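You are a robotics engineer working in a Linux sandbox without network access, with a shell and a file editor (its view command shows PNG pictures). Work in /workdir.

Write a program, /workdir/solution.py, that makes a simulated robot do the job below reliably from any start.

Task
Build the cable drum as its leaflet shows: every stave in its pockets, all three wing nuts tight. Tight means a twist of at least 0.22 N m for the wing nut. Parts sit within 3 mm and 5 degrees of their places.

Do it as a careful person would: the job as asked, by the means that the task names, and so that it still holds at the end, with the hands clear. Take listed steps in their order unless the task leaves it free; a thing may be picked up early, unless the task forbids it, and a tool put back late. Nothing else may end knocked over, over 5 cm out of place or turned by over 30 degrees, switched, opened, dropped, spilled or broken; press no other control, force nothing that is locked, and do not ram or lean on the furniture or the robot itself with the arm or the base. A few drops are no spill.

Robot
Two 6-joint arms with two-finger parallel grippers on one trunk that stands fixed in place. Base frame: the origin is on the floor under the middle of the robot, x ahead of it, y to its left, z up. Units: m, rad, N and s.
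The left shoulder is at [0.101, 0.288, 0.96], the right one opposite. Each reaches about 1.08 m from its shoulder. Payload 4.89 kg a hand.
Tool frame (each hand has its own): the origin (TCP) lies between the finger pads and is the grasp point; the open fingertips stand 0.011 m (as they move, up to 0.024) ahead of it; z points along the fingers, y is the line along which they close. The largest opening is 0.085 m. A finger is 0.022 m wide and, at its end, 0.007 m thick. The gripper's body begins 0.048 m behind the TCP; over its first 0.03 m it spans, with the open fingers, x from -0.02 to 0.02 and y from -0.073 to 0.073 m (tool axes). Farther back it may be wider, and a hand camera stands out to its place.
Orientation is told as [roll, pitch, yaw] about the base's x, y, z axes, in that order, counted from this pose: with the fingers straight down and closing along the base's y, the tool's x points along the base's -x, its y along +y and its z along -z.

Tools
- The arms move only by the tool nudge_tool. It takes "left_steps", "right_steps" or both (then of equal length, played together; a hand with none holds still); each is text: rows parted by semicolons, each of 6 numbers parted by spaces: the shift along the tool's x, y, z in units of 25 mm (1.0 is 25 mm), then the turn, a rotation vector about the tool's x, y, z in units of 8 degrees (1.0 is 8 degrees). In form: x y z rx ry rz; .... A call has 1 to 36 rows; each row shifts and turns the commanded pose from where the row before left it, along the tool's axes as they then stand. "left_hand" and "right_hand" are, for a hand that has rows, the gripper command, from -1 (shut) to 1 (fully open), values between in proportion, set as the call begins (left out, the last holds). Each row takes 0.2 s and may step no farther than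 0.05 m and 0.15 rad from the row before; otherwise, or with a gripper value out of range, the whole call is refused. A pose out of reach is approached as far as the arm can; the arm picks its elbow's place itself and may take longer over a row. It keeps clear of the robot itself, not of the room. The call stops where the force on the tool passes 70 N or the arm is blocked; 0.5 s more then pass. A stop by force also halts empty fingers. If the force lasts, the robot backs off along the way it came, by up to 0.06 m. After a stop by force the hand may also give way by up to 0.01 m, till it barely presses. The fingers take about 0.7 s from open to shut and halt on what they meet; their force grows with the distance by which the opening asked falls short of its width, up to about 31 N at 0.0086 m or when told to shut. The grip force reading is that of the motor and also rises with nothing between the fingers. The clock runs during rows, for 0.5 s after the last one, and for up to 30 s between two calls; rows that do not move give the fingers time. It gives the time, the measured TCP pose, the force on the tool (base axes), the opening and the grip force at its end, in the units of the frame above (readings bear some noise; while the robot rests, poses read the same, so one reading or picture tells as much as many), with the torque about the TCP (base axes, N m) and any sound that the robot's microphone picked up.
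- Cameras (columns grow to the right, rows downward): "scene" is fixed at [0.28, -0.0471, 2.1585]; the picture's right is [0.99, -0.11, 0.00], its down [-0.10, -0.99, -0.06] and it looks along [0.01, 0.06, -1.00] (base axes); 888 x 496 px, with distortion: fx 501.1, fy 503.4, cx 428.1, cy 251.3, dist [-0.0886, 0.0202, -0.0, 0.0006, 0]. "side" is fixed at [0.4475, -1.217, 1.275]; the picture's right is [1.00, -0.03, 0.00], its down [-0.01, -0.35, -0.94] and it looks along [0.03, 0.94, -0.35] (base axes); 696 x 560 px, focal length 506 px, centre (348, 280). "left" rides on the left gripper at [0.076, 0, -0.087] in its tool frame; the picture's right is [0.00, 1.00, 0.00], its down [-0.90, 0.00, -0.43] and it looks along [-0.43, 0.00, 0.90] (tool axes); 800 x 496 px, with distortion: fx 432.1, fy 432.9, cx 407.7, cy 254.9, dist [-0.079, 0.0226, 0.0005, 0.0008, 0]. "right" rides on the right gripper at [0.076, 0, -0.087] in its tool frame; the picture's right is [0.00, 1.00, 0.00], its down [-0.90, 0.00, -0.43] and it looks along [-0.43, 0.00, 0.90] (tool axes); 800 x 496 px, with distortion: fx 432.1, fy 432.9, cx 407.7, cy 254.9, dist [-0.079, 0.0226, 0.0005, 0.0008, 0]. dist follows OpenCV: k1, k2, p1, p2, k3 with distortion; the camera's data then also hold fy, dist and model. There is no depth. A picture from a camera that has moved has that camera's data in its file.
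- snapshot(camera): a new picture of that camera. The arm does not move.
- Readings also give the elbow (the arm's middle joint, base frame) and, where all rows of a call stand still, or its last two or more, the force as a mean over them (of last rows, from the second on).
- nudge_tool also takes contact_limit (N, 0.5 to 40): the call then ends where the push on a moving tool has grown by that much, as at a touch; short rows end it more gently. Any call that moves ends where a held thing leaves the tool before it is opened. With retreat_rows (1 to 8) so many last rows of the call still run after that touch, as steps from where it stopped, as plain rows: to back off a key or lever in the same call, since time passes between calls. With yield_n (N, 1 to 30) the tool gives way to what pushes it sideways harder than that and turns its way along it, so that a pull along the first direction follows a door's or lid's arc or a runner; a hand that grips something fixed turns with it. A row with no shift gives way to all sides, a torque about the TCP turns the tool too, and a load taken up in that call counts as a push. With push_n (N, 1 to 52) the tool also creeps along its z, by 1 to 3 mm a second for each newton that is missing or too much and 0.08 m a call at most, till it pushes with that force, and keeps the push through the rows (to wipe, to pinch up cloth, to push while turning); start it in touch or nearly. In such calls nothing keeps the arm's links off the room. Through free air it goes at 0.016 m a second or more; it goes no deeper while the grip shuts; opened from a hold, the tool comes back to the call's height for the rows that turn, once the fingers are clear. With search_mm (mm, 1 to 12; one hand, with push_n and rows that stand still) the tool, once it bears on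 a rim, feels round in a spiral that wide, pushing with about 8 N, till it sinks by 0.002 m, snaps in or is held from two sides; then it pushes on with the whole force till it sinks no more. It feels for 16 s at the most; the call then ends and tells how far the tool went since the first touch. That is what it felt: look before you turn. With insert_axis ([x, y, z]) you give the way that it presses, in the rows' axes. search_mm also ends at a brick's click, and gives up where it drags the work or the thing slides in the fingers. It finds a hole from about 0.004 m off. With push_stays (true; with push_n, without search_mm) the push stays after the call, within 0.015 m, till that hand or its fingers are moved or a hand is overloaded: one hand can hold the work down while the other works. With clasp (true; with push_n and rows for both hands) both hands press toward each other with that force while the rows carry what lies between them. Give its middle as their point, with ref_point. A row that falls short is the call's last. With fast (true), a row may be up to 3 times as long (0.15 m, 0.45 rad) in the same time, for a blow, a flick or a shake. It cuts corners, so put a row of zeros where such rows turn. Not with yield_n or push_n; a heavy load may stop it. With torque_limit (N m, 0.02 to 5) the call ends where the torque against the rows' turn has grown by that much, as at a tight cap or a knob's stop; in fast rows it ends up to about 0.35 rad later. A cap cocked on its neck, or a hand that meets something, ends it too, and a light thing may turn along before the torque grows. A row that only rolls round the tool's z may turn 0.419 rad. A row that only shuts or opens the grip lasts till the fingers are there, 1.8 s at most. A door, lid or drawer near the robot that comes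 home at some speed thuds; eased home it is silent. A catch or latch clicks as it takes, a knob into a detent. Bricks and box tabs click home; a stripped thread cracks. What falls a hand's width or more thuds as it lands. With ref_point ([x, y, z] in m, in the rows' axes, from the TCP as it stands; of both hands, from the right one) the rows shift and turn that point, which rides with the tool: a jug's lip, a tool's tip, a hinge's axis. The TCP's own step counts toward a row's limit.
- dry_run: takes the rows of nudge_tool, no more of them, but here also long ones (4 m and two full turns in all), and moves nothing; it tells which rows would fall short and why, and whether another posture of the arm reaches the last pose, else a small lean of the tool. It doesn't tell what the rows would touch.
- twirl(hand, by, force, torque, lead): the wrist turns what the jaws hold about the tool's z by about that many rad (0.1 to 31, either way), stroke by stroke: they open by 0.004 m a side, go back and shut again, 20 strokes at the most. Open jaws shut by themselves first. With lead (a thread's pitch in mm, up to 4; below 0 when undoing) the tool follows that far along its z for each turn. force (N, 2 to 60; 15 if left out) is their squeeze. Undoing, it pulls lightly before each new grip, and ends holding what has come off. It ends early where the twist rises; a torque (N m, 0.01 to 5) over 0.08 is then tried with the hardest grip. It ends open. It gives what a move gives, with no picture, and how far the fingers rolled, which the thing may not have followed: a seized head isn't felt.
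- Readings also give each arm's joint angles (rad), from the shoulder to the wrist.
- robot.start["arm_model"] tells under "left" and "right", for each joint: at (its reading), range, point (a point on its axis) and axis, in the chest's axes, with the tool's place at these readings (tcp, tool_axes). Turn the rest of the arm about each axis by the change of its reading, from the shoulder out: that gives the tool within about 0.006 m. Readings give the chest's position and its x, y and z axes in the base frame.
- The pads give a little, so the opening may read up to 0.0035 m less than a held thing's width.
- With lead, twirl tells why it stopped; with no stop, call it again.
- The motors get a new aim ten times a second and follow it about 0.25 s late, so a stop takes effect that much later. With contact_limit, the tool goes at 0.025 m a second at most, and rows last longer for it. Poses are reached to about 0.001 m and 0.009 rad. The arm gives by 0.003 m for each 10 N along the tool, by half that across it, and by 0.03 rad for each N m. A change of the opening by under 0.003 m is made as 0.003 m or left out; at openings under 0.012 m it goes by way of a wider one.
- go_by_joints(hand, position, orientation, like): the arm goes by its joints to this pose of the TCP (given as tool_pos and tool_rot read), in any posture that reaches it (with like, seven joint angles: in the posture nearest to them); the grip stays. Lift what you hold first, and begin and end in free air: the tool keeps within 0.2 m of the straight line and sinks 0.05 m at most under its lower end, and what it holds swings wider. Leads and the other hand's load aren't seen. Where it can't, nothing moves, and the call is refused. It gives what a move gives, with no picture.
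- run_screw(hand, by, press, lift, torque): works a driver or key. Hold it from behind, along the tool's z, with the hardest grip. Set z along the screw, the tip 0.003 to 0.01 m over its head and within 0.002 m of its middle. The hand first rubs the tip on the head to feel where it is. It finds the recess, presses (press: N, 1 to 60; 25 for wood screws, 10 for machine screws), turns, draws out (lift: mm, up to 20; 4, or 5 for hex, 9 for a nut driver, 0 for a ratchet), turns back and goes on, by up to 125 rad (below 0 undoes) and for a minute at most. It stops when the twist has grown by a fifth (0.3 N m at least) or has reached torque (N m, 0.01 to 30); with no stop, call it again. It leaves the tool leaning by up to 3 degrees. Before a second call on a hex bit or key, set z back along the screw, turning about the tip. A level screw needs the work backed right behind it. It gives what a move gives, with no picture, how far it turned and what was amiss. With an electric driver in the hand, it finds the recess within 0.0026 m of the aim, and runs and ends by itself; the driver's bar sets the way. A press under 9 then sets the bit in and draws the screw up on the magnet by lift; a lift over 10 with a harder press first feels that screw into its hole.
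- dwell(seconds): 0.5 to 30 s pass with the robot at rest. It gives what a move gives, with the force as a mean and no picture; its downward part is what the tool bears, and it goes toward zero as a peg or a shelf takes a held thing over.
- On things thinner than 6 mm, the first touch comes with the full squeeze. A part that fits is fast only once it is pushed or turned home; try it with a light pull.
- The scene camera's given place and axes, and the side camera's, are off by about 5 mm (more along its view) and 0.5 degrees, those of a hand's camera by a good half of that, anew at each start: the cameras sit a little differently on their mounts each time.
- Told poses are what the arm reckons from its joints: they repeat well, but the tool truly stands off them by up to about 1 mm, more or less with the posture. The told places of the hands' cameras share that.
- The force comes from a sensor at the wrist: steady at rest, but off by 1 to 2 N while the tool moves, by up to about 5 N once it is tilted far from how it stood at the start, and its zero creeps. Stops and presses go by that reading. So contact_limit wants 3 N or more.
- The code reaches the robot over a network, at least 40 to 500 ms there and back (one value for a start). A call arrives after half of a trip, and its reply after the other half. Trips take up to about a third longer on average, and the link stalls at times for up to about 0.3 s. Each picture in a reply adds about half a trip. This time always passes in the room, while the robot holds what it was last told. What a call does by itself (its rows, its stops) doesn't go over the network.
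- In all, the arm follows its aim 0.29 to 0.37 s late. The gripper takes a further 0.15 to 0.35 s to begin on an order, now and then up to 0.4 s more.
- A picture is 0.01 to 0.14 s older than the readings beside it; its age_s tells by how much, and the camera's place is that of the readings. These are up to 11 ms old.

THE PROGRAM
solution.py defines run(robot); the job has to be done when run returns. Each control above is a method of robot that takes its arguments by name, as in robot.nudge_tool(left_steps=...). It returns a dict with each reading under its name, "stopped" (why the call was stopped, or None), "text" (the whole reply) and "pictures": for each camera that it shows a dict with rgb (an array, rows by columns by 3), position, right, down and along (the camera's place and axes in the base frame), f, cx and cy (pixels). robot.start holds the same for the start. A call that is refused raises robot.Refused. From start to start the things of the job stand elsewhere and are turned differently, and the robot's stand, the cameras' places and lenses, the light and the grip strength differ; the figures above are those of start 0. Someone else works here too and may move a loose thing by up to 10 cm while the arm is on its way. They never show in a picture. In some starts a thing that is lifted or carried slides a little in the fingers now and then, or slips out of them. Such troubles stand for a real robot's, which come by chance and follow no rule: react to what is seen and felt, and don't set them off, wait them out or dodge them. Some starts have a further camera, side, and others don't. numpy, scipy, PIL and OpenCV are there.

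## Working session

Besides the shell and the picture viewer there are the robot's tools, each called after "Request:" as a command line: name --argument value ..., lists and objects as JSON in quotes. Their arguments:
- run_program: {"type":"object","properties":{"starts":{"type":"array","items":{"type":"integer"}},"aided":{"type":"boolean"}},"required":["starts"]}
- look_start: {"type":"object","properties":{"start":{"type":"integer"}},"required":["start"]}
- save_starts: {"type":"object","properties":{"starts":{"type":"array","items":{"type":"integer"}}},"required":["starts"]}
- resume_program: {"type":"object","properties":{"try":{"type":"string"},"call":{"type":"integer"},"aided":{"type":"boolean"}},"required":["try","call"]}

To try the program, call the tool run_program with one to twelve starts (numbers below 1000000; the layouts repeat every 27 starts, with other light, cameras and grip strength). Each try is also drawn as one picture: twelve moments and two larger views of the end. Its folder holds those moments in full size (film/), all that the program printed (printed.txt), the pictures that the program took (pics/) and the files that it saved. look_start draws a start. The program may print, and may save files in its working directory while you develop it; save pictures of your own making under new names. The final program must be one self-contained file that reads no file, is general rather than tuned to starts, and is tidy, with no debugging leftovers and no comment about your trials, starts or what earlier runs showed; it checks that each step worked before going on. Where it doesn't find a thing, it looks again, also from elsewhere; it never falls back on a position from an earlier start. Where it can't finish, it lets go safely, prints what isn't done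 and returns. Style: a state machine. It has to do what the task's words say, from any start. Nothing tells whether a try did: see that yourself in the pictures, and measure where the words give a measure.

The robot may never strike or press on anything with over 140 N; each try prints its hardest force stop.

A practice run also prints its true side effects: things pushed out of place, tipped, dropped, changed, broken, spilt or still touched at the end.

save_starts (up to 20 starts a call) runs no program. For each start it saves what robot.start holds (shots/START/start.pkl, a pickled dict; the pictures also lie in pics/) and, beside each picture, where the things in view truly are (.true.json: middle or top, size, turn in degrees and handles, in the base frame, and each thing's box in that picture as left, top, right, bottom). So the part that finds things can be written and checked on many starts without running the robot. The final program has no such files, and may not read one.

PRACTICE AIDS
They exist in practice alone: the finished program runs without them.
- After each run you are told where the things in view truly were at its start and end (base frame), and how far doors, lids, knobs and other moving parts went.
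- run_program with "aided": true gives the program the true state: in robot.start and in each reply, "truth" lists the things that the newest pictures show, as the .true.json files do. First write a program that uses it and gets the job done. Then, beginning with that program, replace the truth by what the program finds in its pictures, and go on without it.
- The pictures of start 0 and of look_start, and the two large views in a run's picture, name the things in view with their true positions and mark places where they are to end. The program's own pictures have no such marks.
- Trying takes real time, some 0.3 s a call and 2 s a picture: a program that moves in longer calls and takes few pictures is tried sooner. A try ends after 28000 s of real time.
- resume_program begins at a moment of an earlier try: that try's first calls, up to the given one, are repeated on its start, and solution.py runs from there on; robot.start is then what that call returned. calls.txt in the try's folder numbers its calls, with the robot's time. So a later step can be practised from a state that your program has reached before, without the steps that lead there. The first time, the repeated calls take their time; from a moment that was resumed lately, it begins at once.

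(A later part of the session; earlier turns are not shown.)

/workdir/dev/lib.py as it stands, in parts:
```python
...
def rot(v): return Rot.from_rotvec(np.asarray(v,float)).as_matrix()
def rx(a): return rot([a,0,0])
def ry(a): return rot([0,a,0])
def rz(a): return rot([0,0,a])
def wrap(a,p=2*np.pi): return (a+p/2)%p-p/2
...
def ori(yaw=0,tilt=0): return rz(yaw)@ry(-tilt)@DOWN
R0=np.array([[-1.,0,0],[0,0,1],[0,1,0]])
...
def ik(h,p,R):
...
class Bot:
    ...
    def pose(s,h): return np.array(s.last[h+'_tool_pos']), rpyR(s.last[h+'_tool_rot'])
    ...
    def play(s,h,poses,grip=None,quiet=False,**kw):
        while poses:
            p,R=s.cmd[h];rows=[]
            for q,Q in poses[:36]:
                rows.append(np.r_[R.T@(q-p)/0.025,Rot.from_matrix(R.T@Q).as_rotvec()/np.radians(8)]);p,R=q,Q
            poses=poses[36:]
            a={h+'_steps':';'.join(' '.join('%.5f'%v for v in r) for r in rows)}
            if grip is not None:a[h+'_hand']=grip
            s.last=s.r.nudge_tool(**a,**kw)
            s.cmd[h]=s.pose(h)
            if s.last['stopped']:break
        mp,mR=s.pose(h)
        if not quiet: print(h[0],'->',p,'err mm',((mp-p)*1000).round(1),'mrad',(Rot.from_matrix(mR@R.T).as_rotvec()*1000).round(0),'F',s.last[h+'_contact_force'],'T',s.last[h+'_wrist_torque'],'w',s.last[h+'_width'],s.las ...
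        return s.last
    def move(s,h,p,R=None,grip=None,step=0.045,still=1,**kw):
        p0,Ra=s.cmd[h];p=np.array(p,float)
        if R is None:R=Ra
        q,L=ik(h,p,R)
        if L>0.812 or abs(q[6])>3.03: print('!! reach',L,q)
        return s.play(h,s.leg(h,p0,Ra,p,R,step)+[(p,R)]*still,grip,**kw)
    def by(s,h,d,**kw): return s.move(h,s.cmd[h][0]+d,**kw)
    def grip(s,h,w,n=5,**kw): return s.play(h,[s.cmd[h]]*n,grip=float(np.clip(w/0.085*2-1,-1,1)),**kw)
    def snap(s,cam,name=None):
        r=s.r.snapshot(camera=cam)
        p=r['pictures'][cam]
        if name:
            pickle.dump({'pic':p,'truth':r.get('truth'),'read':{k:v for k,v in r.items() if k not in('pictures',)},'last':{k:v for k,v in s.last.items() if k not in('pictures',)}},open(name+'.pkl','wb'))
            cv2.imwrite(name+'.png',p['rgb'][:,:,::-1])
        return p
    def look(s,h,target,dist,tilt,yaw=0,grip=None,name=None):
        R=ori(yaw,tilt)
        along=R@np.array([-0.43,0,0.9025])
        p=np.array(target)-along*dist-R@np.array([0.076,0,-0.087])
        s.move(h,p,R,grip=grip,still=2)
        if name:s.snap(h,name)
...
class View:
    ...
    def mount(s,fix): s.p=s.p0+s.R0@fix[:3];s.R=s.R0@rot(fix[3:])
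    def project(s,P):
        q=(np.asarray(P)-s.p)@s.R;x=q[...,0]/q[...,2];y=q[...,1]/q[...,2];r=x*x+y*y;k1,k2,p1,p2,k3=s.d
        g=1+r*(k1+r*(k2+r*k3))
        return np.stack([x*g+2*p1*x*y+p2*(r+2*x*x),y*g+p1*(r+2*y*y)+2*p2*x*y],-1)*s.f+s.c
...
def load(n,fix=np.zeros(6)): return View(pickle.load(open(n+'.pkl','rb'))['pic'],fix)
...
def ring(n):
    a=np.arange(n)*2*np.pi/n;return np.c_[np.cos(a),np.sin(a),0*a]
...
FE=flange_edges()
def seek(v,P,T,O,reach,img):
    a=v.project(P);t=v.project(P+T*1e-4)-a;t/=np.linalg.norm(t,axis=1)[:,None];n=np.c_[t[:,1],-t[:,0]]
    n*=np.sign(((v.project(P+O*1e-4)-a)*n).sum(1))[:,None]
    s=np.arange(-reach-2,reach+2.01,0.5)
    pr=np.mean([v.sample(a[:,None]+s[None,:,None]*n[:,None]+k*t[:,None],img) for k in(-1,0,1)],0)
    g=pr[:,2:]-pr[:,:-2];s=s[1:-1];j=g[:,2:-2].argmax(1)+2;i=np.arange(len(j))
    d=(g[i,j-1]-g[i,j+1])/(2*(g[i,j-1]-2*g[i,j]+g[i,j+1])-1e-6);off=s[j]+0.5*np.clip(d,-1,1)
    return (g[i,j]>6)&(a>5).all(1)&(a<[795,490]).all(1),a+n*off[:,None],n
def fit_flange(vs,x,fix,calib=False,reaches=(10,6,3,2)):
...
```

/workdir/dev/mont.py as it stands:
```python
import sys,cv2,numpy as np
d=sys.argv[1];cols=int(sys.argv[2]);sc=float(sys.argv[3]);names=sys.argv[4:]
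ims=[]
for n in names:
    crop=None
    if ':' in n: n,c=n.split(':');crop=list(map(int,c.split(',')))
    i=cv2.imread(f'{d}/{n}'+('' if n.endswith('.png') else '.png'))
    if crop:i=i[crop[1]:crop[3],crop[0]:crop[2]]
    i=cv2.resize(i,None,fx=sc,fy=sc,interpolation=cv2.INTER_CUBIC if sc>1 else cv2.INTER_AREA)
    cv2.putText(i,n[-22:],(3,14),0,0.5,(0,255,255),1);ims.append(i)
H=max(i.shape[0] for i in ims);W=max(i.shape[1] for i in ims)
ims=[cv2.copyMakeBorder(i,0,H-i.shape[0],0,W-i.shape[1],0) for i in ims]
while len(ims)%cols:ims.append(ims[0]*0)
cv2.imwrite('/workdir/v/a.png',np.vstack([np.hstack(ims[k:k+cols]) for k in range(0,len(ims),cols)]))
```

View /workdir/v/a.png

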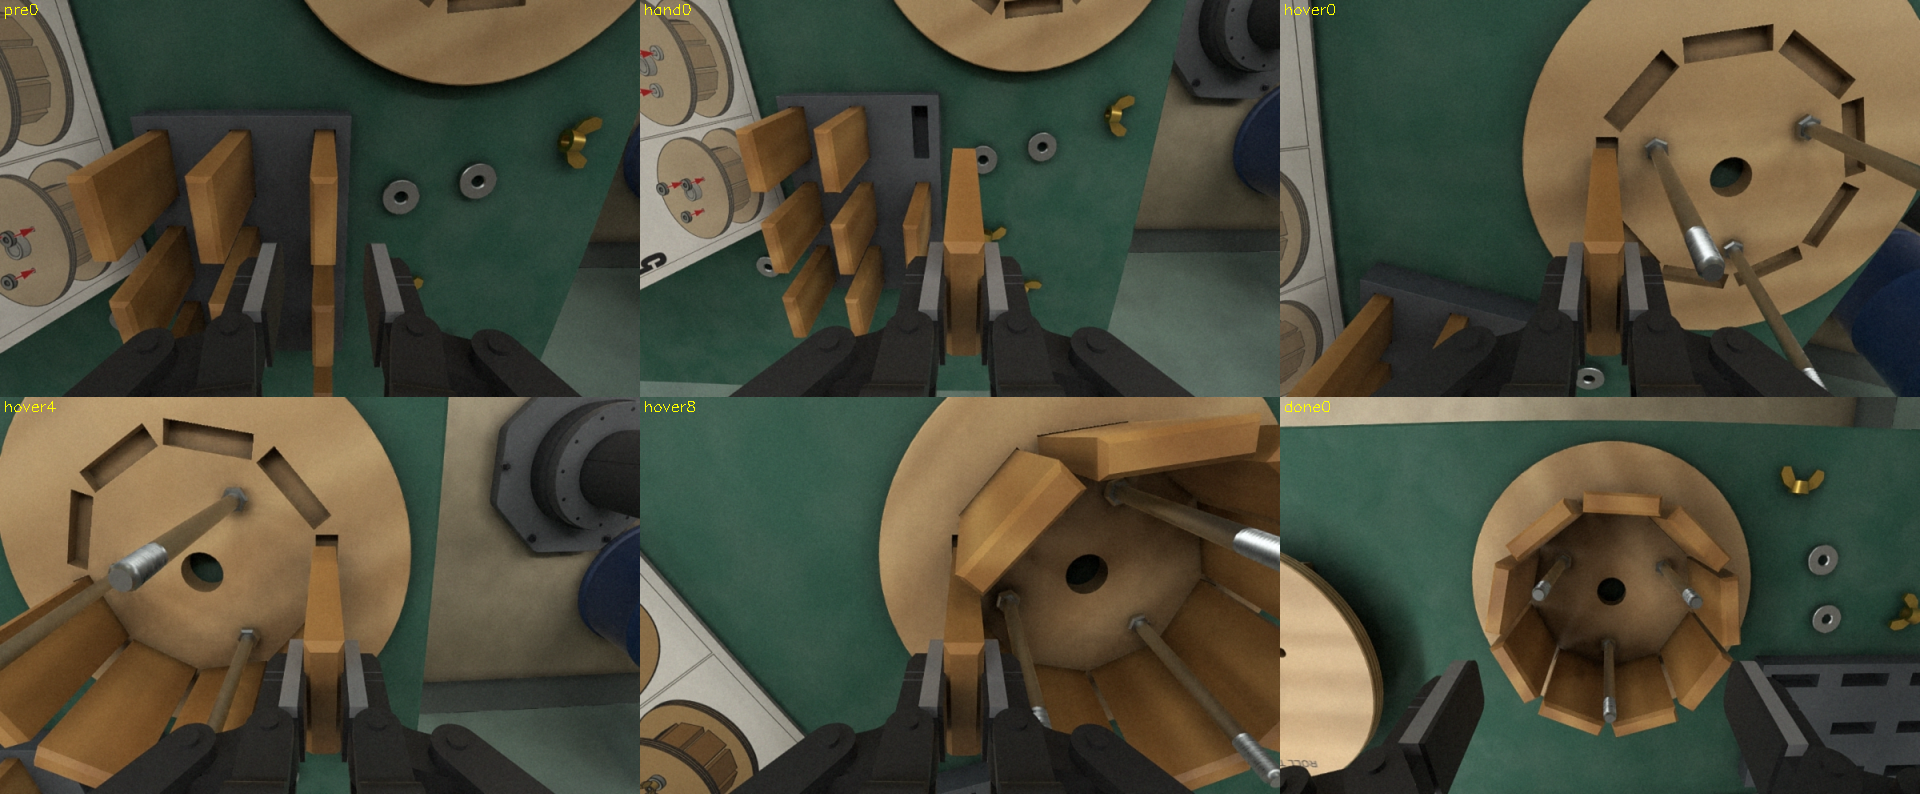

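```bash
cd /workdir; cat >> dev/lib.py <<'E'
def tip(w): return 0.011+np.sqrt(0.05715**2-(w/2-0.0056)**2)-0.0437
def cover_edges():
    P=[];T=[];O=[]
    for c,r,n,sg in [(np.zeros(3),.125,90,-1)]+[(e*.0503,.0049,16,1) for e in ring(3)]:
        for e in ring(n):P.append(c+e*r);T.append([-e[1],e[0],0]);O.append(sg*e)
    return np.array(P),np.array(T),np.array(O)
CE=cover_edges()
def fit_cover(v,x,reaches=(10,6,3,2)):
    y=np.array(x,float)
    for reach in reaches:
        R=rz(y[3]);ok,b,n=seek(v,CE[0]@R.T+y[:3],CE[1]@R.T,CE[2]@R.T,reach,v.img[...,0].copy())
        o=least_squares(lambda y:((v.project(CE[0]@rz(y[3]).T+y[:3])-b)*n).sum(1)[ok],y,loss='cauchy',f_scale=max(0.4,reach/5),x_scale=1e-3);y=o.x
    print('cover',(y*1000).round(2),np.median(abs(o.fun)).round(2),(abs(o.fun)<1).sum())
    return y
E
sed -i "s/s.last\['stopped'\],'t'/str(s.last['stopped'])[:30],'t'/" dev/lib.py
cat dev/lib.py > solution.py; python3 - >> solution.py <<'E'
import pickle,numpy as np
x,fix=pickle.load(open('/workdir/runs/005_start0/state.pk','rb'))
print('X=np.array(%s);FL=np.array(%s);FR=np.array(%s)'%(x.tolist(),fix.tolist(),np.load('/tmp/fixR.npy').tolist()))
E
cat >> solution.py <<'E'
def run(robot):
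    b=Bot(robot);d=np.radians
    b.look('right',[0.735,-0.013,0.755],0.27,0,0)
    xr=fit_flange([View(b.snap('right','ring'))],X,FR,reaches=(4,2));xr[3]=X[3]
    b.look('right',[0.81,-0.355,0.783],0.24,0,0)
    c=fit_cover(View(b.snap('right','cov0'),FR),[0.81,-0.355,0.783,0])
    b.move('right',[c[0],c[1],0.85],ori(),grip=0.4)
    c=fit_cover(View(b.snap('right','cov1'),FR),c)
    b.move('right',[c[0],c[1],0.783+tip(.04)+0.002])
    b.grip('right',0,1)
    b.by('right',[0,0,0.03],step=0.015,still=2)
    c=fit_cover(View(b.snap('right','cov2'),FR),c+[0,0,0.03,0])
    p,R=b.pose('right');off=R.T@(c[:3]-p);print('off',off)
    dy=wrap(xr[3]+d(100)-c[3],d(120));R2=rz(dy)@R
    b.by('right',[0,0,0.09])
    b.move('right',np.r_[xr[:2],0.90]-R2@off,R2,step=0.03,still=2)
    v=View(b.snap('right','cov3'),FR);c=fit_cover(v,np.r_[xr[:2],0.90,c[3]+dy])
    b.move('right',np.r_[xr[:2],0.892]-R2@off,R2)
    b.move('right',np.r_[xr[:2],0.848]-R2@off,R2,step=0.004,contact_limit=10)
    print(b.last['text'])
    c=fit_cover(View(b.snap('right','cov4'),FR),np.r_[b.pose('right')[0]+R2@off,c[3]])
    b.grip('right',0.06,1)
    b.by('right',[0,0,0.06])
    c=fit_cover(View(b.snap('right','cov5'),FR),c)
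    b.move('right',[0.55,-0.4,1.05],ori(),grip=1)
    W=np.array([0.706,0.179,0.74])
    b.move('left',W+[0,0,0.07],ori(),grip=0)
    b.snap('left','w0')
    b.move('left',W+[0,0,0.03])
    b.move('left',W+[0,0,0.015],step=0.003,contact_limit=4)
    print('tip',tip(b.last['left_width']),b.pose('left')[0][2]-0.74)
    b.move('left',W+[0,0,tip(.028)+0.001])
    b.grip('left',0,1)
    b.move('left',W+[0,0,0.2]);b.snap('left','w1')
    b.look('left',[X[0],X[1],0.854],0.24,0,0)
    c=fit_cover(View(b.snap('left','w2'),FL),c)
    a=c[3]+d(120);B=c[:3]+0.0503*np.array([np.cos(a),np.sin(a),0]);R=ori(wrap(a,np.pi))
    b.move('left',B+[0,0,0.018+0.004+tip(.028)+0.001],R,still=2)
    v=View(b.snap('left','w3'),FL);c=fit_cover(v,c,(4,2))
    b.move('left',B+[0,0,tip(.028)-0.003],R,step=0.003,contact_limit=5)
    b.grip('left',0.038,1)
    b.by('left',[0,0,0.05]);b.snap('left','w4')
    b.move('left',[0.62,0.2,0.95],ori())
    N=np.array([0.637,0.148,0.748]);a=rz(d(-5))@[1,0,0]
    cpt=N-a*0.004
    R=ori(d(-5),d(30));zt=tip(.038)
    loc=np.array([0.5,0,0.866])*(0.011*0.5+zt*0.866-0.007)+np.array([-0.866,0,0.5])*(0.011*0.866+zt*0.5-0.015)
    p=cpt-R@loc
    b.move('left',p-R[:,2]*0.04,R,grip=0.2);b.snap('left','n0')
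    b.move('left',p,R,step=0.015);b.snap('left','n1')
    b.grip('left',0,1)
    b.by('left',[0,0,0.08]);b.snap('left','n2')
    R2=rz(d(150))@ry(d(90))@rz(d(5))@R;print(R2)
    p=np.array([0.65,0.26,0.74+0.0145+0.002])-R2@loc
    b.move('left',p+[0,0,0.06],R2)
    b.move('left',p,R2,step=0.015);b.snap('left','n3')
    b.grip('left',0.052,1)
    b.move('left',p-R2[:,2]*0.03+[0,0,0.03]);b.snap('left','n4')
    b.move('left',[0.65,0.26,0.82],ori(d(-30)));b.snap('left','n5')
    pickle.dump((c,B),open('state.pk','wb'))
E
```

```text
(no output)
```

Request:
resume_program --try "005_start0" --call 134 --aided true

```text
start 0: the program ran to its end; ended at 280 s after 52 calls; force stops 0; side effects: none; picture: runs/006_start0/film.png
truly, at the start (base frame, m): bolted drum flange middle [0.794, -0.058, 0.806], turned 12.0 degrees; bushed drum flange middle [0.81, -0.355, 0.783], turned -90.0 degrees; drum stave middle [0.82, 0.163, 0.796], turned -90.0 degrees; drum stave middle [0.82, 0.235, 0.796], turned -90.0 degrees; drum stave middle [0.82, 0.307, 0.796], turned -90.0 degrees; drum stave middle [0.875, 0.163, 0.796], turned -90.0 degrees; drum stave middle [0.875, 0.235, 0.796], turned -90.0 degrees; drum stave middle [0.875, 0.307, 0.796], turned -90.0 degrees; drum stave middle [0.93, 0.163, 0.796], turned -90.0 degrees; drum stave middle [0.93, 0.235, 0.796], turned -90.0 degrees; drum stave middle [0.93, 0.307, 0.796], turned -90.0 degrees; thick washer middle [0.706, 0.179, 0.744], turned -144.0 degrees; thick washer middle [0.762, 0.193, 0.744], turned 95.0 degrees; thick washer middle [1.008, 0.323, 0.744], turned -87.0 degrees; wing nut middle [0.756, 0.272, 0.748], turned -17.0 degrees; wing nut middle [0.708, 0.351, 0.748],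 turned -126.0 degrees
truly, at the end (base frame, m): bolted drum flange middle [0.735, -0.014, 0.806], turned 27.0 degrees; bushed drum flange middle [0.735, -0.014, 0.854], turned -93.0 degrees; drum stave middle [0.807, 0.008, 0.797], turned -73.0 degrees; drum stave middle [0.776, 0.049, 0.797], turned 147.0 degrees; drum stave middle [0.726, 0.06, 0.797], turned -173.0 degrees; drum stave middle [0.68, 0.037, 0.797], turned -133.0 degrees; drum stave middle [0.659, -0.01, 0.797], turned -93.0 degrees; drum stave middle [0.675, -0.059, 0.797], turned 127.0 degrees; drum stave middle [0.719, -0.087, 0.797], turned 167.0 degrees; drum stave middle [0.769, -0.08, 0.797], turned -153.0 degrees; drum stave middle [0.804, -0.043, 0.797], turned -113.0 degrees; thick washer middle [0.712, 0.03, 0.858], turned 147.0 degrees; thick washer middle [0.762, 0.193, 0.744], turned 95.0 degrees; thick washer middle [1.008, 0.323, 0.744], turned -87.0 degrees; wing nut middle [0.756, 0.272, 0.748], turned -17.0 degrees; wing nut middle [0.708, 0.351, 0.748], turned -126.0 degrees
0.0424 0.1 None t 242.6
l -> [0.7058 0.1784 0.7648] err mm [0.  0.  0.1] mrad [0. 0. 0.] F [0.1, 0.2, 0.3] T [-0.02, 0.03, 0.0] w 0.0276 30.4 None t 244.5
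l -> [0.706 0.179 0.94 ] err mm [-0.3  0.   0.3] mrad [ 0.  2. -0.] F [0.9, 0.0, -1.1] T [-0.01, 0.12, -0.01] w 0.0276 30.5 None t 246.1
l -> [ 0.7076 -0.0128  0.9836] err mm [ 0.6 -0.3 -0.7] mrad [ 0.  0. -2.] F [0.2, 0.5, -0.9] T [-0.08, 0.04, 0.0] w 0.0276 31.6 None t 248.3
cover [734.53 -11.58 854.07 -37.48] 0.22 101
l -> [0.711  0.0329 0.9009] err mm [0.2 0.1 0.5] mrad [-3.  1.  1.] F [0.8, 0.0, -0.5] T [0.0, 0.11, 0.0] w 0.0276 30.3 None t 251.1
cover [735.55 -11.92 853.97 -28.07] 0.38 36
l -> [0.711  0.0329 0.8749] err mm [ 0.9 -0.7 20.2] mrad [-3.  1.  1.] F [1.9, -1.2, -1.2] T [0.04, 0.11, 0.0] w 0.0276 31.0 stopped in row 5 (left hand):  t 252.7
l -> [0.7119 0.0322 0.8951] err mm [-1.3  1.2  0.3] mrad [0. 0. 0.] F [0.8, 0.1, -0.5] T [0.0, 0.1, 0.0] w 0.0384 0.0 None t 253.9
l -> [0.7106 0.0334 0.9454] err mm [-0.2 -0.3  0. ] mrad [0. 0. 0.] F [0.7, 0.0, -1.0] T [0.01, 0.1, -0.01] w 0.0384 0.1 None t 255.2
l -> [0.62 0.2  0.95] err mm [-0.5 -0.6 -0.1] mrad [ 2. -5.  0.] F [0.7, 0.5, -0.4] T [-0.06, 0.09, 0.0] w 0.0384 0.0 None t 257.8
l -> [0.6072 0.1506 0.8009] err mm [-0.2  0.1  0.3] mrad [3. 2. 2.] F [1.1, 0.2, -1.2] T [-0.02, 0.07, 0.02] w 0.0516 0.1 None t 259.4
l -> [0.6271 0.1489 0.7663] err mm [-0.4 -0.5  0.4] mrad [3. 5. 2.] F [1.2, 0.8, -0.4] T [-0.11, 0.15, -0.02] w 0.0516 0.1 None t 261.0
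l -> [0.6267 0.1484 0.7667] err mm [0.1 0.  0. ] mrad [-1. -6.  0.] F [1.9, 0.1, -0.7] T [-0.01, 0.22, 0.02] w 0.038 30.4 None t 263.0
l -> [0.6268 0.1484 0.8467] err mm [-0.2  1.1 -0.2] mrad [0. 0. 0.] F [1.6, 0.1, -1.7] T [-0.02, 0.11, 0.0] w 0.038 30.9 None t 264.2
[[ 0.433 -0.5    0.75 ]
 [-0.25  -0.866 -0.433]
 [ 0.866 -0.    -0.5  ]]
l -> [0.6342 0.2691 0.8225] err mm [ 0.6 -0.7 -0.6] mrad [-5.  1. -6.] F [1.5, -1.3, -3.3] T [-0.1, -0.2, 0.1] w 0.038 30.7 None t 269.4
l -> [0.6342 0.2691 0.7625] err mm [-0.3  0.1 -0.1] mrad [-3. -0.  3.] F [1.4, -1.1, -2.8] T [-0.09, -0.14, 0.09] w 0.038 30.7 None t 271.1
l -> [0.6339 0.2692 0.7624] err mm [0. 0. 0.] mrad [0. 0. 0.] F [1.6, -1.0, -2.6] T [-0.1, -0.13, 0.06] w 0.0524 0.1 None t 272.4
l -> [0.6117 0.2821 0.8075] err mm [-0.1  0.2 -0.5] mrad [1. 2. 0.] F [1.3, -0.8, -3.4] T [-0.15, -0.24, 0.05] w 0.0524 0.1 None t 273.7
l -> [0.65 0.26 0.82] err mm [ 0.4 -0.1  0.9] mrad [3. 1. 2.] F [0.4, 0.4, -0.8] T [-0.06, 0.06, 0.0] w 0.0524 0.1 None t 279.4
```

```bash
cd /workdir; ls runs; cut -c1-190 runs/006*/printed.txt | grep -v -E "^(left|right|chest)" | head -42
```

```text
003_start0
004_start0
005_start0
005_start17
006_start0
r -> [ 0.6949 -0.013   0.9117] err mm [ 0.4 -0.2  0. ] mrad [ 0. -2.  0.] F [0.2, 0.1, 0.0] T [-0.02, 0.01, -0.02] w 0.0848 0.1 None t 212.9
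flange [735.08 -14.17 755.06 303.76] 0.2 104
r -> [ 0.7828 -0.355   0.9126] err mm [-1.1  0.2 -0.1] mrad [ 0. -2.  2.] F [0.4, -0.6, 0.1] T [0.09, 0.06, 0.0] w 0.0848 0.0 None t 215.8
cover [ 810.07 -355.23  783.2     4.07] 0.19 128
r -> [ 0.8101 -0.3552  0.85  ] err mm [ 0.2  0.5 -0.6] mrad [0. 7. 0.] F [0.2, -0.4, 0.2] T [0.04, 0.03, -0.02] w 0.06 0.1 None t 217.2
cover [ 810.33 -355.27  783.47    3.48] 0.13 106
r -> [ 0.8103 -0.3553  0.8076] err mm [-0.2 -0.4  0.4] mrad [ 0. -2.  0.] F [0.0, 0.0, 0.9] T [-0.02, 0.01, -0.02] w 0.06 0.1 None t 218.3
r -> [ 0.8101 -0.3557  0.808 ] err mm [-0.1  0.3  0. ] mrad [1. 0. 2.] F [-0.9, 0.3, 4.2] T [0.43, -0.05, -0.06] w 0.04 30.5 None t 219.6
r -> [ 0.81   -0.3554  0.838 ] err mm [ 0.3 -0.2 -0.4] mrad [0. 0. 0.] F [-0.1, -0.2, -4.3] T [0.03, -0.03, -0.02] w 0.04 31.1 None t 221.3
cover [ 810.4  -355.5   812.76    3.85] 0.38 73
off [-0.0002  0.0001  0.0248]
r -> [ 0.8103 -0.3556  0.9276] err mm [-0.3  0.1  0.5] mrad [ 0.  0. -2.] F [-0.2, -0.1, -4.7] T [0.0, -0.04, -0.01] w 0.04 30.8 None t 222.7
r -> [ 0.735  -0.0143  0.9248] err mm [ 1.2 -0.3 -0.5] mrad [ 1. -0. -5.] F [-0.5, -0.5, -4.3] T [0.08, -0.08, -0.01] w 0.04 31.0 None t 226.1
cover [736.05 -14.34 899.68 -45.72] 0.31 74
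r -> [ 0.735  -0.0143  0.9168] err mm [ 0.1 -0.3  0.8] mrad [ 1. -0.  4.] F [0.0, -0.2, -4.6] T [0.02, 0.01, 0.0] w 0.04 31.1 None t 227.3
r -> [ 0.735  -0.0143  0.8728] err mm [0.2 0.3 6.4] mrad [ 1. -2.  1.] F [0.2, -0.1, -1.9] T [0.0, -0.01, -0.01] w 0.04 30.6 stopped in row 13 (right hand) t 230.6
clock: 230.6
stopped in row 13 (right hand): the force on the tool changed by as much as was asked; the commanded pose now lies on the row's line, as far along as the tool got
cover [735.2  -14.09 854.38 -40.96] 0.41 56
r -> [ 0.7352 -0.014   0.8792] err mm [0.  0.  0.1] mrad [0. 0. 0.] F [0.0, -0.4, 0.5] T [0.04, -0.01, -0.01] w 0.0608 0.1 None t 232.0
r -> [ 0.7352 -0.014   0.9393] err mm [-0.1 -0.1 -0.2] mrad [0. 0. 0.] F [-0.3, 0.1, 0.2] T [-0.01, -0.05, -0.02] w 0.0608 0.0 None t 233.2
cover [735.01 -13.94 853.96 -41.1 ] 0.24 97
r -> [ 0.55 -0.4   1.05] err mm [-0.2  0.3  0.2] mrad [ 4. -4.  0.] F [-0.3, 0.0, -0.1] T [0.0, -0.04, -0.01] w 0.0852 0.1 None t 236.2
l -> [0.706 0.179 0.81 ] err mm [-0.8  0.1 -0.6] mrad [ 2.  2. -2.] F [0.6, 0.0, 0.1] T [-0.01, 0.08, 0.01] w 0.0424 0.0 None t 238.9
l -> [0.706 0.179 0.77 ] err mm [ 0.7  0.3 -0.4] mrad [0. 0. 0.] F [0.1, -0.1, 1.2] T [0.0, 0.02, 0.01] w 0.0424 0.1 None t 240.0
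l -> [0.706 0.179 0.755] err mm [0.7 0.5 7.8] mrad [-2.  0.  0.] F [0.5, -0.2, 1.1] T [0.03, 0.09, 0.01] w 0.0424 0.0 stopped in row 5 (left hand):  t 241.5
tip 0.02227965532813024 0.022800000000000042
l -> [0.706  0.179  0.7648] err mm [-0.2 -0.6 -0. ] mrad [ 2. -2. -0.] F [0.8, 0.4, 0.0] T [-0.06, 0.11, 0.0] w 0.0424 0.1 None t 242.6
l -> [0.7058 0.1784 0.7648] err mm [0.  0.  0.1] mrad [0. 0. 0.] F [0.1, 0.2, 0.3] T [-0.02, 0.03, 0.0] w 0.0276 30.4 None t 244.5
l -> [0.706 0.179 0.94 ] err mm [-0.3  0.   0.3] mrad [ 0.  2. -0.] F [0.9, 0.0, -1.1] T [-0.01, 0.12, -0.01] w 0.0276 30.5 None t 246.1
l -> [ 0.7076 -0.0128  0.9836] err mm [ 0.6 -0.3 -0.7] mrad [ 0.  0. -2.] F [0.2, 0.5, -0.9] T [-0.08, 0.04, 0.0] w 0.0276 31.6 None t 248.3
cover [734.53 -11.58 854.07 -37.48] 0.22 101
l -> [0.711  0.0329 0.9009] err mm [0.2 0.1 0.5] mrad [-3.  1.  1.] F [0.8, 0.0, -0.5] T [0.0, 0.11, 0.0] w 0.0276 30.3 None t 251.1
cover [735.55 -11.92 853.97 -28.07] 0.38 36
l -> [0.711  0.0329 0.8749] err mm [ 0.9 -0.7 20.2] mrad [-3.  1.  1.] F [1.9, -1.2, -1.2] T [0.04, 0.11, 0.0] w 0.0276 31.0 stopped in row 5 (left hand):  t 252.7
l -> [0.7119 0.0322 0.8951] err mm [-1.3  1.2  0.3] mrad [0. 0. 0.] F [0.8, 0.1, -0.5] T [0.0, 0.1, 0.0] w 0.0384 0.0 None t 253.9
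l -> [0.7106 0.0334 0.9454] err mm [-0.2 -0.3  0. ] mrad [0. 0. 0.] F [0.7, 0.0, -1.0] T [0.01, 0.1, -0.01] w 0.0384 0.1 None t 255.2
l -> [0.62 0.2  0.95] err mm [-0.5 -0.6 -0.1] mrad [ 2. -5.  0.] F [0.7, 0.5, -0.4] T [-0.06, 0.09, 0.0] w 0.0384 0.0 None t 257.8
l -> [0.6072 0.1506 0.8009] err mm [-0.2  0.1  0.3] mrad [3. 2. 2.] F [1.1, 0.2, -1.2] T [-0.02, 0.07, 0.02] w 0.0516 0.1 None t 259.4
l -> [0.6271 0.1489 0.7663] err mm [-0.4 -0.5  0.4] mrad [3. 5. 2.] F [1.2, 0.8, -0.4] T [-0.11, 0.15, -0.02] w 0.0516 0.1 None t 261.0
l -> [0.6267 0.1484 0.7667] err mm [0.1 0.  0. ] mrad [-1. -6.  0.] F [1.9, 0.1, -0.7] T [-0.01, 0.22, 0.02] w 0.038 30.4 None t 263.0
l -> [0.6268 0.1484 0.8467] err mm [-0.2  1.1 -0.2] mrad [0. 0. 0.] F [1.6, 0.1, -1.7] T [-0.02, 0.11, 0.0] w 0.038 30.9 None t 264.2
```

```bash
cd /workdir; python3 dev/mont.py runs/006_start0 4 1 cov3:150,60,650,440 w1:150,60,650,440 w3:150,60,650,440 w4:150,60,650,440 n0:150,60,650,440 n2:150,60,650,440 n4:150,60,650,440 n5:150,60,650,440
```

```text
(no output)
```

View /workdir/v/a.png

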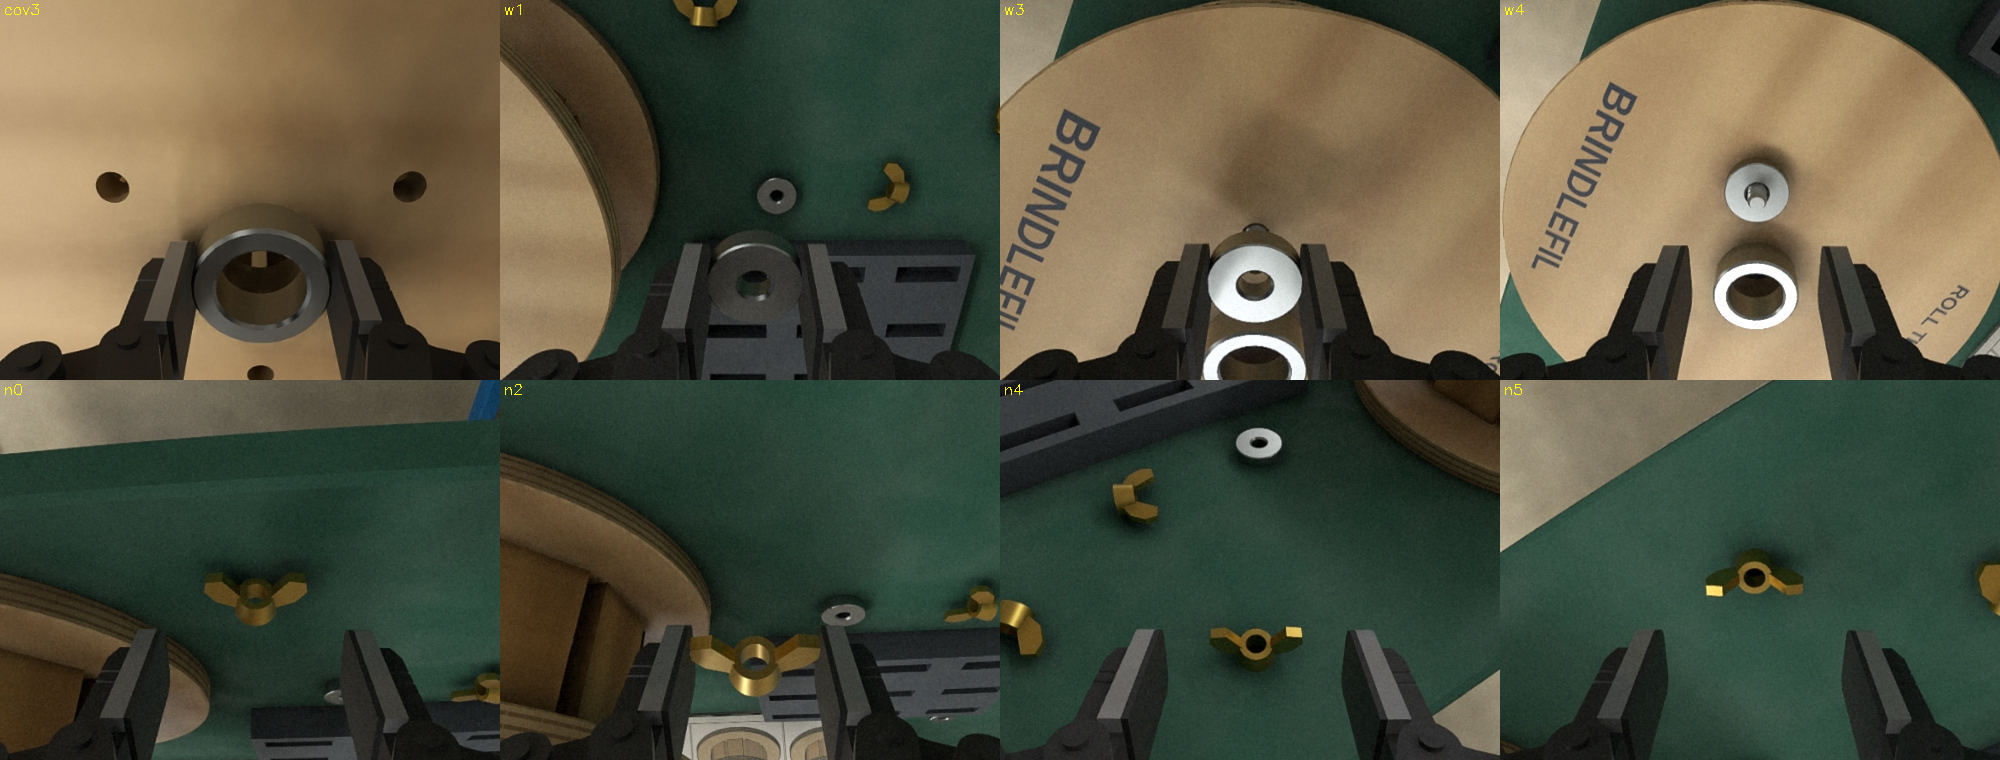

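```bash
cd /workdir; grep flange runs/005_start0/printed.txt runs/005_start17/printed.txt | cut -d: -f2; cat > /tmp/k.py <<'E'
exec(open('/workdir/dev/lib.py').read())
import glob,json,sys
def loadp(f):
    j=json.load(open(f[:-4]+'.json'));j['rgb']=cv2.imread(f)[:,:,::-1].copy();return View(j)
MOUNT=np.array([[0,-0.9025,-0.4306],[1,0,0],[0,-0.4306,0.9025]])
def axes(h,q):
    R=rz(q[0]);b=np.array([0.06,-0.42,0.96]);n=R[:,1]
    A=[[0,0,1],n,n,-n];P=[b,b];R=R@ry(q[1]);p=b+R[:,2]*0.425;P.append(p);R=R@ry(q[3]);p=p+R[:,2]*0.392;P.append(p)
    R=R@ry(-q[4]);p=p+n*0.134+R[:,0]*0.1;A.append(-R[:,0]);P.append(p);R=R@rx(-q[5]);A.append(R[:,1]);P.append(p)
    A=np.array(A,float);P=np.array(P)
    return (A*[-1,1,-1],P*[1,-1,1]) if h=='left' else (A,P)
for run,x0,h in (('005_start0',[0.735,-0.0125,0.755,0.306],'left'),('005_start17',[0.732,-0.034,0.755,0.5956],'left'),('004_start0',[0.7945,-0.0574,0.755,0.037],'right')):
    fs=sorted(glob.glob(f'/workdir/runs/{run}/pics/*_{h}.png'))[1:]
    vs=[loadp(f) for f in fs]
    if h=='left': vs=vs[:4]+[vs[i] for i in (6,9,10,11,12,13)]
    else: vs=vs[:8]
    y=fit_flange(vs[:4],x0,np.zeros(6),True)
    obs=[];base=[]
    for v in vs:
        x=fit_flange([v],y[:4],y[4:],reaches=(4,2));R=rz(x[3]);obs.append(seek(v,FE[0]@R.T+x[:3],FE[1]@R.T,FE[2]@R.T,1.5,v.img[...,0].copy()))
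        Rt=v.R0@MOUNT.T;pt=v.p0-Rt@[0.076,0,-0.087];q=ik(h,pt,Rt)[0];base.append((v.p0.copy(),v.R0.copy(),axes(h,q)))
    for mode in ('none','joint','rigid'):
        def res(z):
            P=FE[0]@rz(z[3]).T+z[:3];r=[]
            for v,(ok,b,n),(p0,R0_,(A,C)) in zip(vs,obs,base):
                e=z[10:16]
                if mode=='joint': w=e@A;t=(e[:,None]*np.cross(A,p0-C)).sum(0)
                elif mode=='rigid': w=e[:3]*[1,1,0];t=np.zeros(3)
                else: w=t=np.zeros(3)
                v.p0=p0+t;v.R0=rot(w)@R0_;v.mount(z[4:10]);r.append(((v.project(P)-b)*n).sum(1)[ok])
            return np.concatenate(r+[z[10:]*100])
        o=least_squares(res,np.r_[y,np.zeros(6)],loss='cauchy',f_scale=0.5,x_scale=1e-3)
        print(mode,(o.x*1000).round(2),np.median(abs(o.fun)).round(3))
E
python3 /tmp/k.py | grep -v "^flange"
```

```text
flange [735.08 -11.78 755.1  305.54  -0.1   -1.77   1.84  -6.17   5.11  -6.41] 0.2 1186
flange [734.93 -12.85 755.53 306.93] 0.15 231
flange [735.02 -12.87 754.58 305.44] 0.17 224
flange [735.18 -12.67 755.17 305.47] 0.17 209
flange [735.55 -12.07 755.04 306.04] 0.16 185
flange [735.26 -11.82 755.16 305.58] 0.13 183
flange [734.41 -11.63 755.51 306.54] 0.19 117
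flange [734.21 -11.81 755.9  305.58] 0.21 108
flange [734.2  -12.34 755.89 307.41] 0.16 102
flange [734.75 -12.85 755.82 306.7 ] 0.18 91
flange [731.87 -34.58 754.71 594.49  -1.47  -0.3   -4.74  -5.76  -2.08   0.8 ] 0.15 1215
flange [731.62 -34.52 755.01 594.51] 0.14 236
flange [731.66 -34.87 755.21 595.15] 0.13 231
flange [732.01 -34.63 754.84 595.24] 0.13 212
flange [732.45 -34.47 754.71 594.9 ] 0.14 195
flange [732.23 -34.3  754.58 595.02] 0.15 154
flange [731.65 -34.14 755.61 596.32] 0.17 110
flange [731.54 -34.43 755.12 595.81] 0.18 86
flange [731.71 -34.55 754.97 597.31] 0.31 66
flange [731.94 -34.8  755.27 595.58] 0.26 64
none [734.99 -12.12 754.99 299.74   1.21  -1.74   2.26  -5.93   0.12  -1.95   0.     0.     0.     0.     0.     0.  ] 0.287
joint [699.57 -66.89 755.75 218.84   0.89  -1.92   2.7   -6.69   0.95  -0.02  79.88  -2.45   1.15  -0.82  -2.74   0.51] 0.221
rigid [734.64 -12.71 754.98 299.97   1.07  -2.06   2.21  -7.09   0.57  -1.8   -2.28   1.24   0.     0.     0.     0.  ] 0.247
none [731.86 -34.47 754.69 594.14  -0.74  -0.73  -4.34  -7.02  -4.21   0.78   0.     0.     0.     0.     0.     0.  ] 0.238
joint [731.97 -34.31 754.09 594.31  -0.63  -0.78  -4.18  -6.94  -4.39  -0.66   0.86   0.49   0.32   1.08   2.07  -0.06] 0.208
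rigid [732.02 -33.99 754.46 594.42  -0.59  -0.91  -4.13  -7.39  -4.66   0.1    1.84  -0.5    0.     0.     0.     0.  ] 0.186
none [794.55 -57.38 755.01  36.9   -1.8    0.42  -2.96   1.42   4.22  -0.71   0.     0.     0.     0.     0.     0.  ] 0.163
joint [794.43 -57.76 755.32  37.72  -2.13   0.45  -3.12   1.27   5.21  -1.09   0.14   0.2   -0.79  -1.22   1.     0.09] 0.155
rigid [794.45 -57.81 755.06  37.18  -2.08   0.42  -2.95   1.36   5.02  -0.61  -1.38   0.32   0.     0.     0.     0.  ] 0.151
```

```bash
cd /workdir; cat >> /tmp/k.py <<'E'
    z=o.x;P=FE[0]@rz(z[3]).T+z[:3]
    for v,(ok,b,n),(p0,R0_,(A,C)) in zip(vs,obs,base):
        Rt=R0_@MOUNT.T;pt=p0-Rt@[0.076,0,-0.087]
        def r1(e):
            v.p0=pt+e[:3]+rot(e[3:])@(p0-pt);v.R0=rot(e[3:])@R0_;v.mount(z[4:10]);return ((v.project(P)-b)*n).sum(1)[ok]
        q=least_squares(r1,np.zeros(6),loss='cauchy',f_scale=0.3,x_scale=1e-3)
        print('   ',pt.round(3),ik(h,pt,Rt)[0][[0,1,3,4,5,6]].round(2),(q.x*1000).round(1),np.median(abs(q.fun)).round(3))
E
python3 /tmp/k.py | grep "^   "
```

```text
    [ 0.69  -0.07   0.916] [0.52 0.82 1.   1.81 1.66 1.57] [-0.1 -0.5 -0.1 -1.5  2.   0.4] 0.097
    [ 0.699 -0.019  0.945] [0.41 0.82 0.88 1.54 1.5  0.41] [-0.4 -0.7 -0.   0.7  0.6  0.1] 0.102
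    [0.627 0.059 0.876] [ 0.29  0.47  1.96  2.92  1.38 -0.35] [-0.9 -0.2  0.6 -1.1  1.9  0.3] 0.136
    [0.729 0.04  0.915] [ 0.31  0.72  1.18  1.91  1.48 -1.43] [-0.4 -0.2  0.5 -2.1 -0.4  0.1] 0.107
    [0.807 0.012 0.864] [0.34 1.   0.79 1.79 1.57 2.22] [ 0.5  0.1 -0.3 -3.3  3.  -0.5] 0.138
    [0.775 0.052 0.864] [ 0.31  0.86  1.05  1.91  1.57 -0.26] [ 0.2 -0.   0.1 -2.4  3.   0.2] 0.151
    [0.725 0.063 0.864] [0.32 0.74 1.27 2.01 1.57 0.45] [ 0.1  0.1 -0.4 -3.2  2.2  0.2] 0.13
    [0.679 0.039 0.864] [0.36 0.68 1.37 2.05 1.57 1.19] [-0.3 -0.1 -0.  -3.   0.8 -0.3] 0.14
    [ 0.66  -0.007  0.864] [0.44 0.7  1.34 2.05 1.58 1.96] [-0.3 -0.2  0.1 -3.   0.6  0.3] 0.123
    [ 0.674 -0.057  0.865] [ 0.49  0.8   1.16  1.96  1.57 -0.44] [-0.6 -0.7 -0.2 -0.5 -2.2 -0.8] 0.163
    [ 0.689 -0.072  0.915] [0.52 0.82 1.   1.81 1.66 1.56] [ 0.3 -0.2  0.4  2.3  1.1  0.9] 0.118
    [ 0.699 -0.021  0.945] [0.41 0.82 0.87 1.54 1.5  0.4 ] [-0.1 -0.2  0.3  3.6 -1.1  0.4] 0.085
    [0.626 0.057 0.875] [ 0.3   0.48  1.96  2.92  1.37 -0.35] [-0.4 -0.2  0.4  4.5 -0.5  1. ] 0.123
    [0.729 0.037 0.916] [ 0.32  0.72  1.17  1.9   1.48 -1.43] [-0.4  0.3  0.3  2.5 -2.4  0.5] 0.108
    [0.793 0.008 0.865] [ 0.35  0.97  0.84  1.81  1.57 -0.63] [ 0.5 -0.1 -0.   3.8  2.6 -0.3] 0.167
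    [0.751 0.037 0.864] [0.34 0.83 1.11 1.94 1.57 0.05] [ 0.6  0.5 -0.4  0.5  2.9 -0.6] 0.146
    [0.7   0.033 0.864] [0.36 0.73 1.3  2.03 1.57 0.78] [ 0.2  0.5 -0.2 -1.1  0.4 -0.4] 0.131
    [ 0.664 -0.003  0.864] [0.43 0.71 1.34 2.04 1.57 1.55] [-0.4  0.5 -0.2 -1.2 -2.2 -0.1] 0.138
    [ 0.659 -0.054  0.864] [0.49 0.77 1.22 1.99 1.57 2.31] [-0.4  0.5 -0.2 -0.5 -4.2 -0.7] 0.132
    [ 0.687 -0.096  0.865] [ 0.52  0.88  1.01  1.89  1.57 -0.1 ] [-0.2 -0.6 -0.8  5.  -2.7 -0.7] 0.143
    [ 0.769 -0.058  0.969] [0.29 0.89 0.68 1.41 1.52 0.28] [-0.5 -0.1  0.1 -1.  -1.1  0. ] 0.082
    [ 0.754 -0.057  0.916] [0.31 0.77 1.08 1.85 1.57 0.31] [-0.1 -0.1 -0.3 -1.3 -1.2  0.1] 0.107
    [ 0.794 -0.111  0.944] [ 0.23  0.78  0.98  1.76  1.57 -1.34] [-0.3 -0.5 -0.5  1.  -1.3 -0.5] 0.103
    [ 0.795 -0.004  0.944] [0.35 0.94 0.7  1.64 1.57 1.92] [ 0.  -0.   0.2 -1.9  1.1 -0.4] 0.084
    [ 0.827 -0.077  0.948] [ 0.28  0.88  0.82  1.76  1.63 -2.34] [-0.2 -0.8 -0.2  1.3 -0.2 -0.4] 0.087
    [ 0.656 -0.058  0.893] [0.42 0.52 1.82 2.83 1.78 0.37] [ 0.1 -0.5  0.1 -0.3  1.   0.8] 0.087
    [0.739 0.038 0.892] [0.55 0.93 0.9  1.82 2.   1.6 ] [-0.2 -0.1  0.2 -0.5 -0.2  0.1] 0.113
    [0.818 0.008 0.912] [0.4  1.3  0.04 1.23 1.71 2.37] [ 0.1  0.1  0.3 -1.9  0.5 -0.1] 0.097
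```

```bash
cd /workdir; python3 - <<'E'
import cv2,numpy as np
ims=[]
for s,h in ((0,'left'),(3,'right'),(7,'left')):
    i=cv2.imread(f'shots/{s}/pics/000_{h}.png')
    i=(255*(i/255.)**0.6).astype(np.uint8)
    ims.append(cv2.resize(i[310:496,120:290],None,fx=3.6,fy=3.6,interpolation=cv2.INTER_CUBIC))
cv2.imwrite('v/a.png',np.hstack(ims))
E
```

```text
(no output)
```

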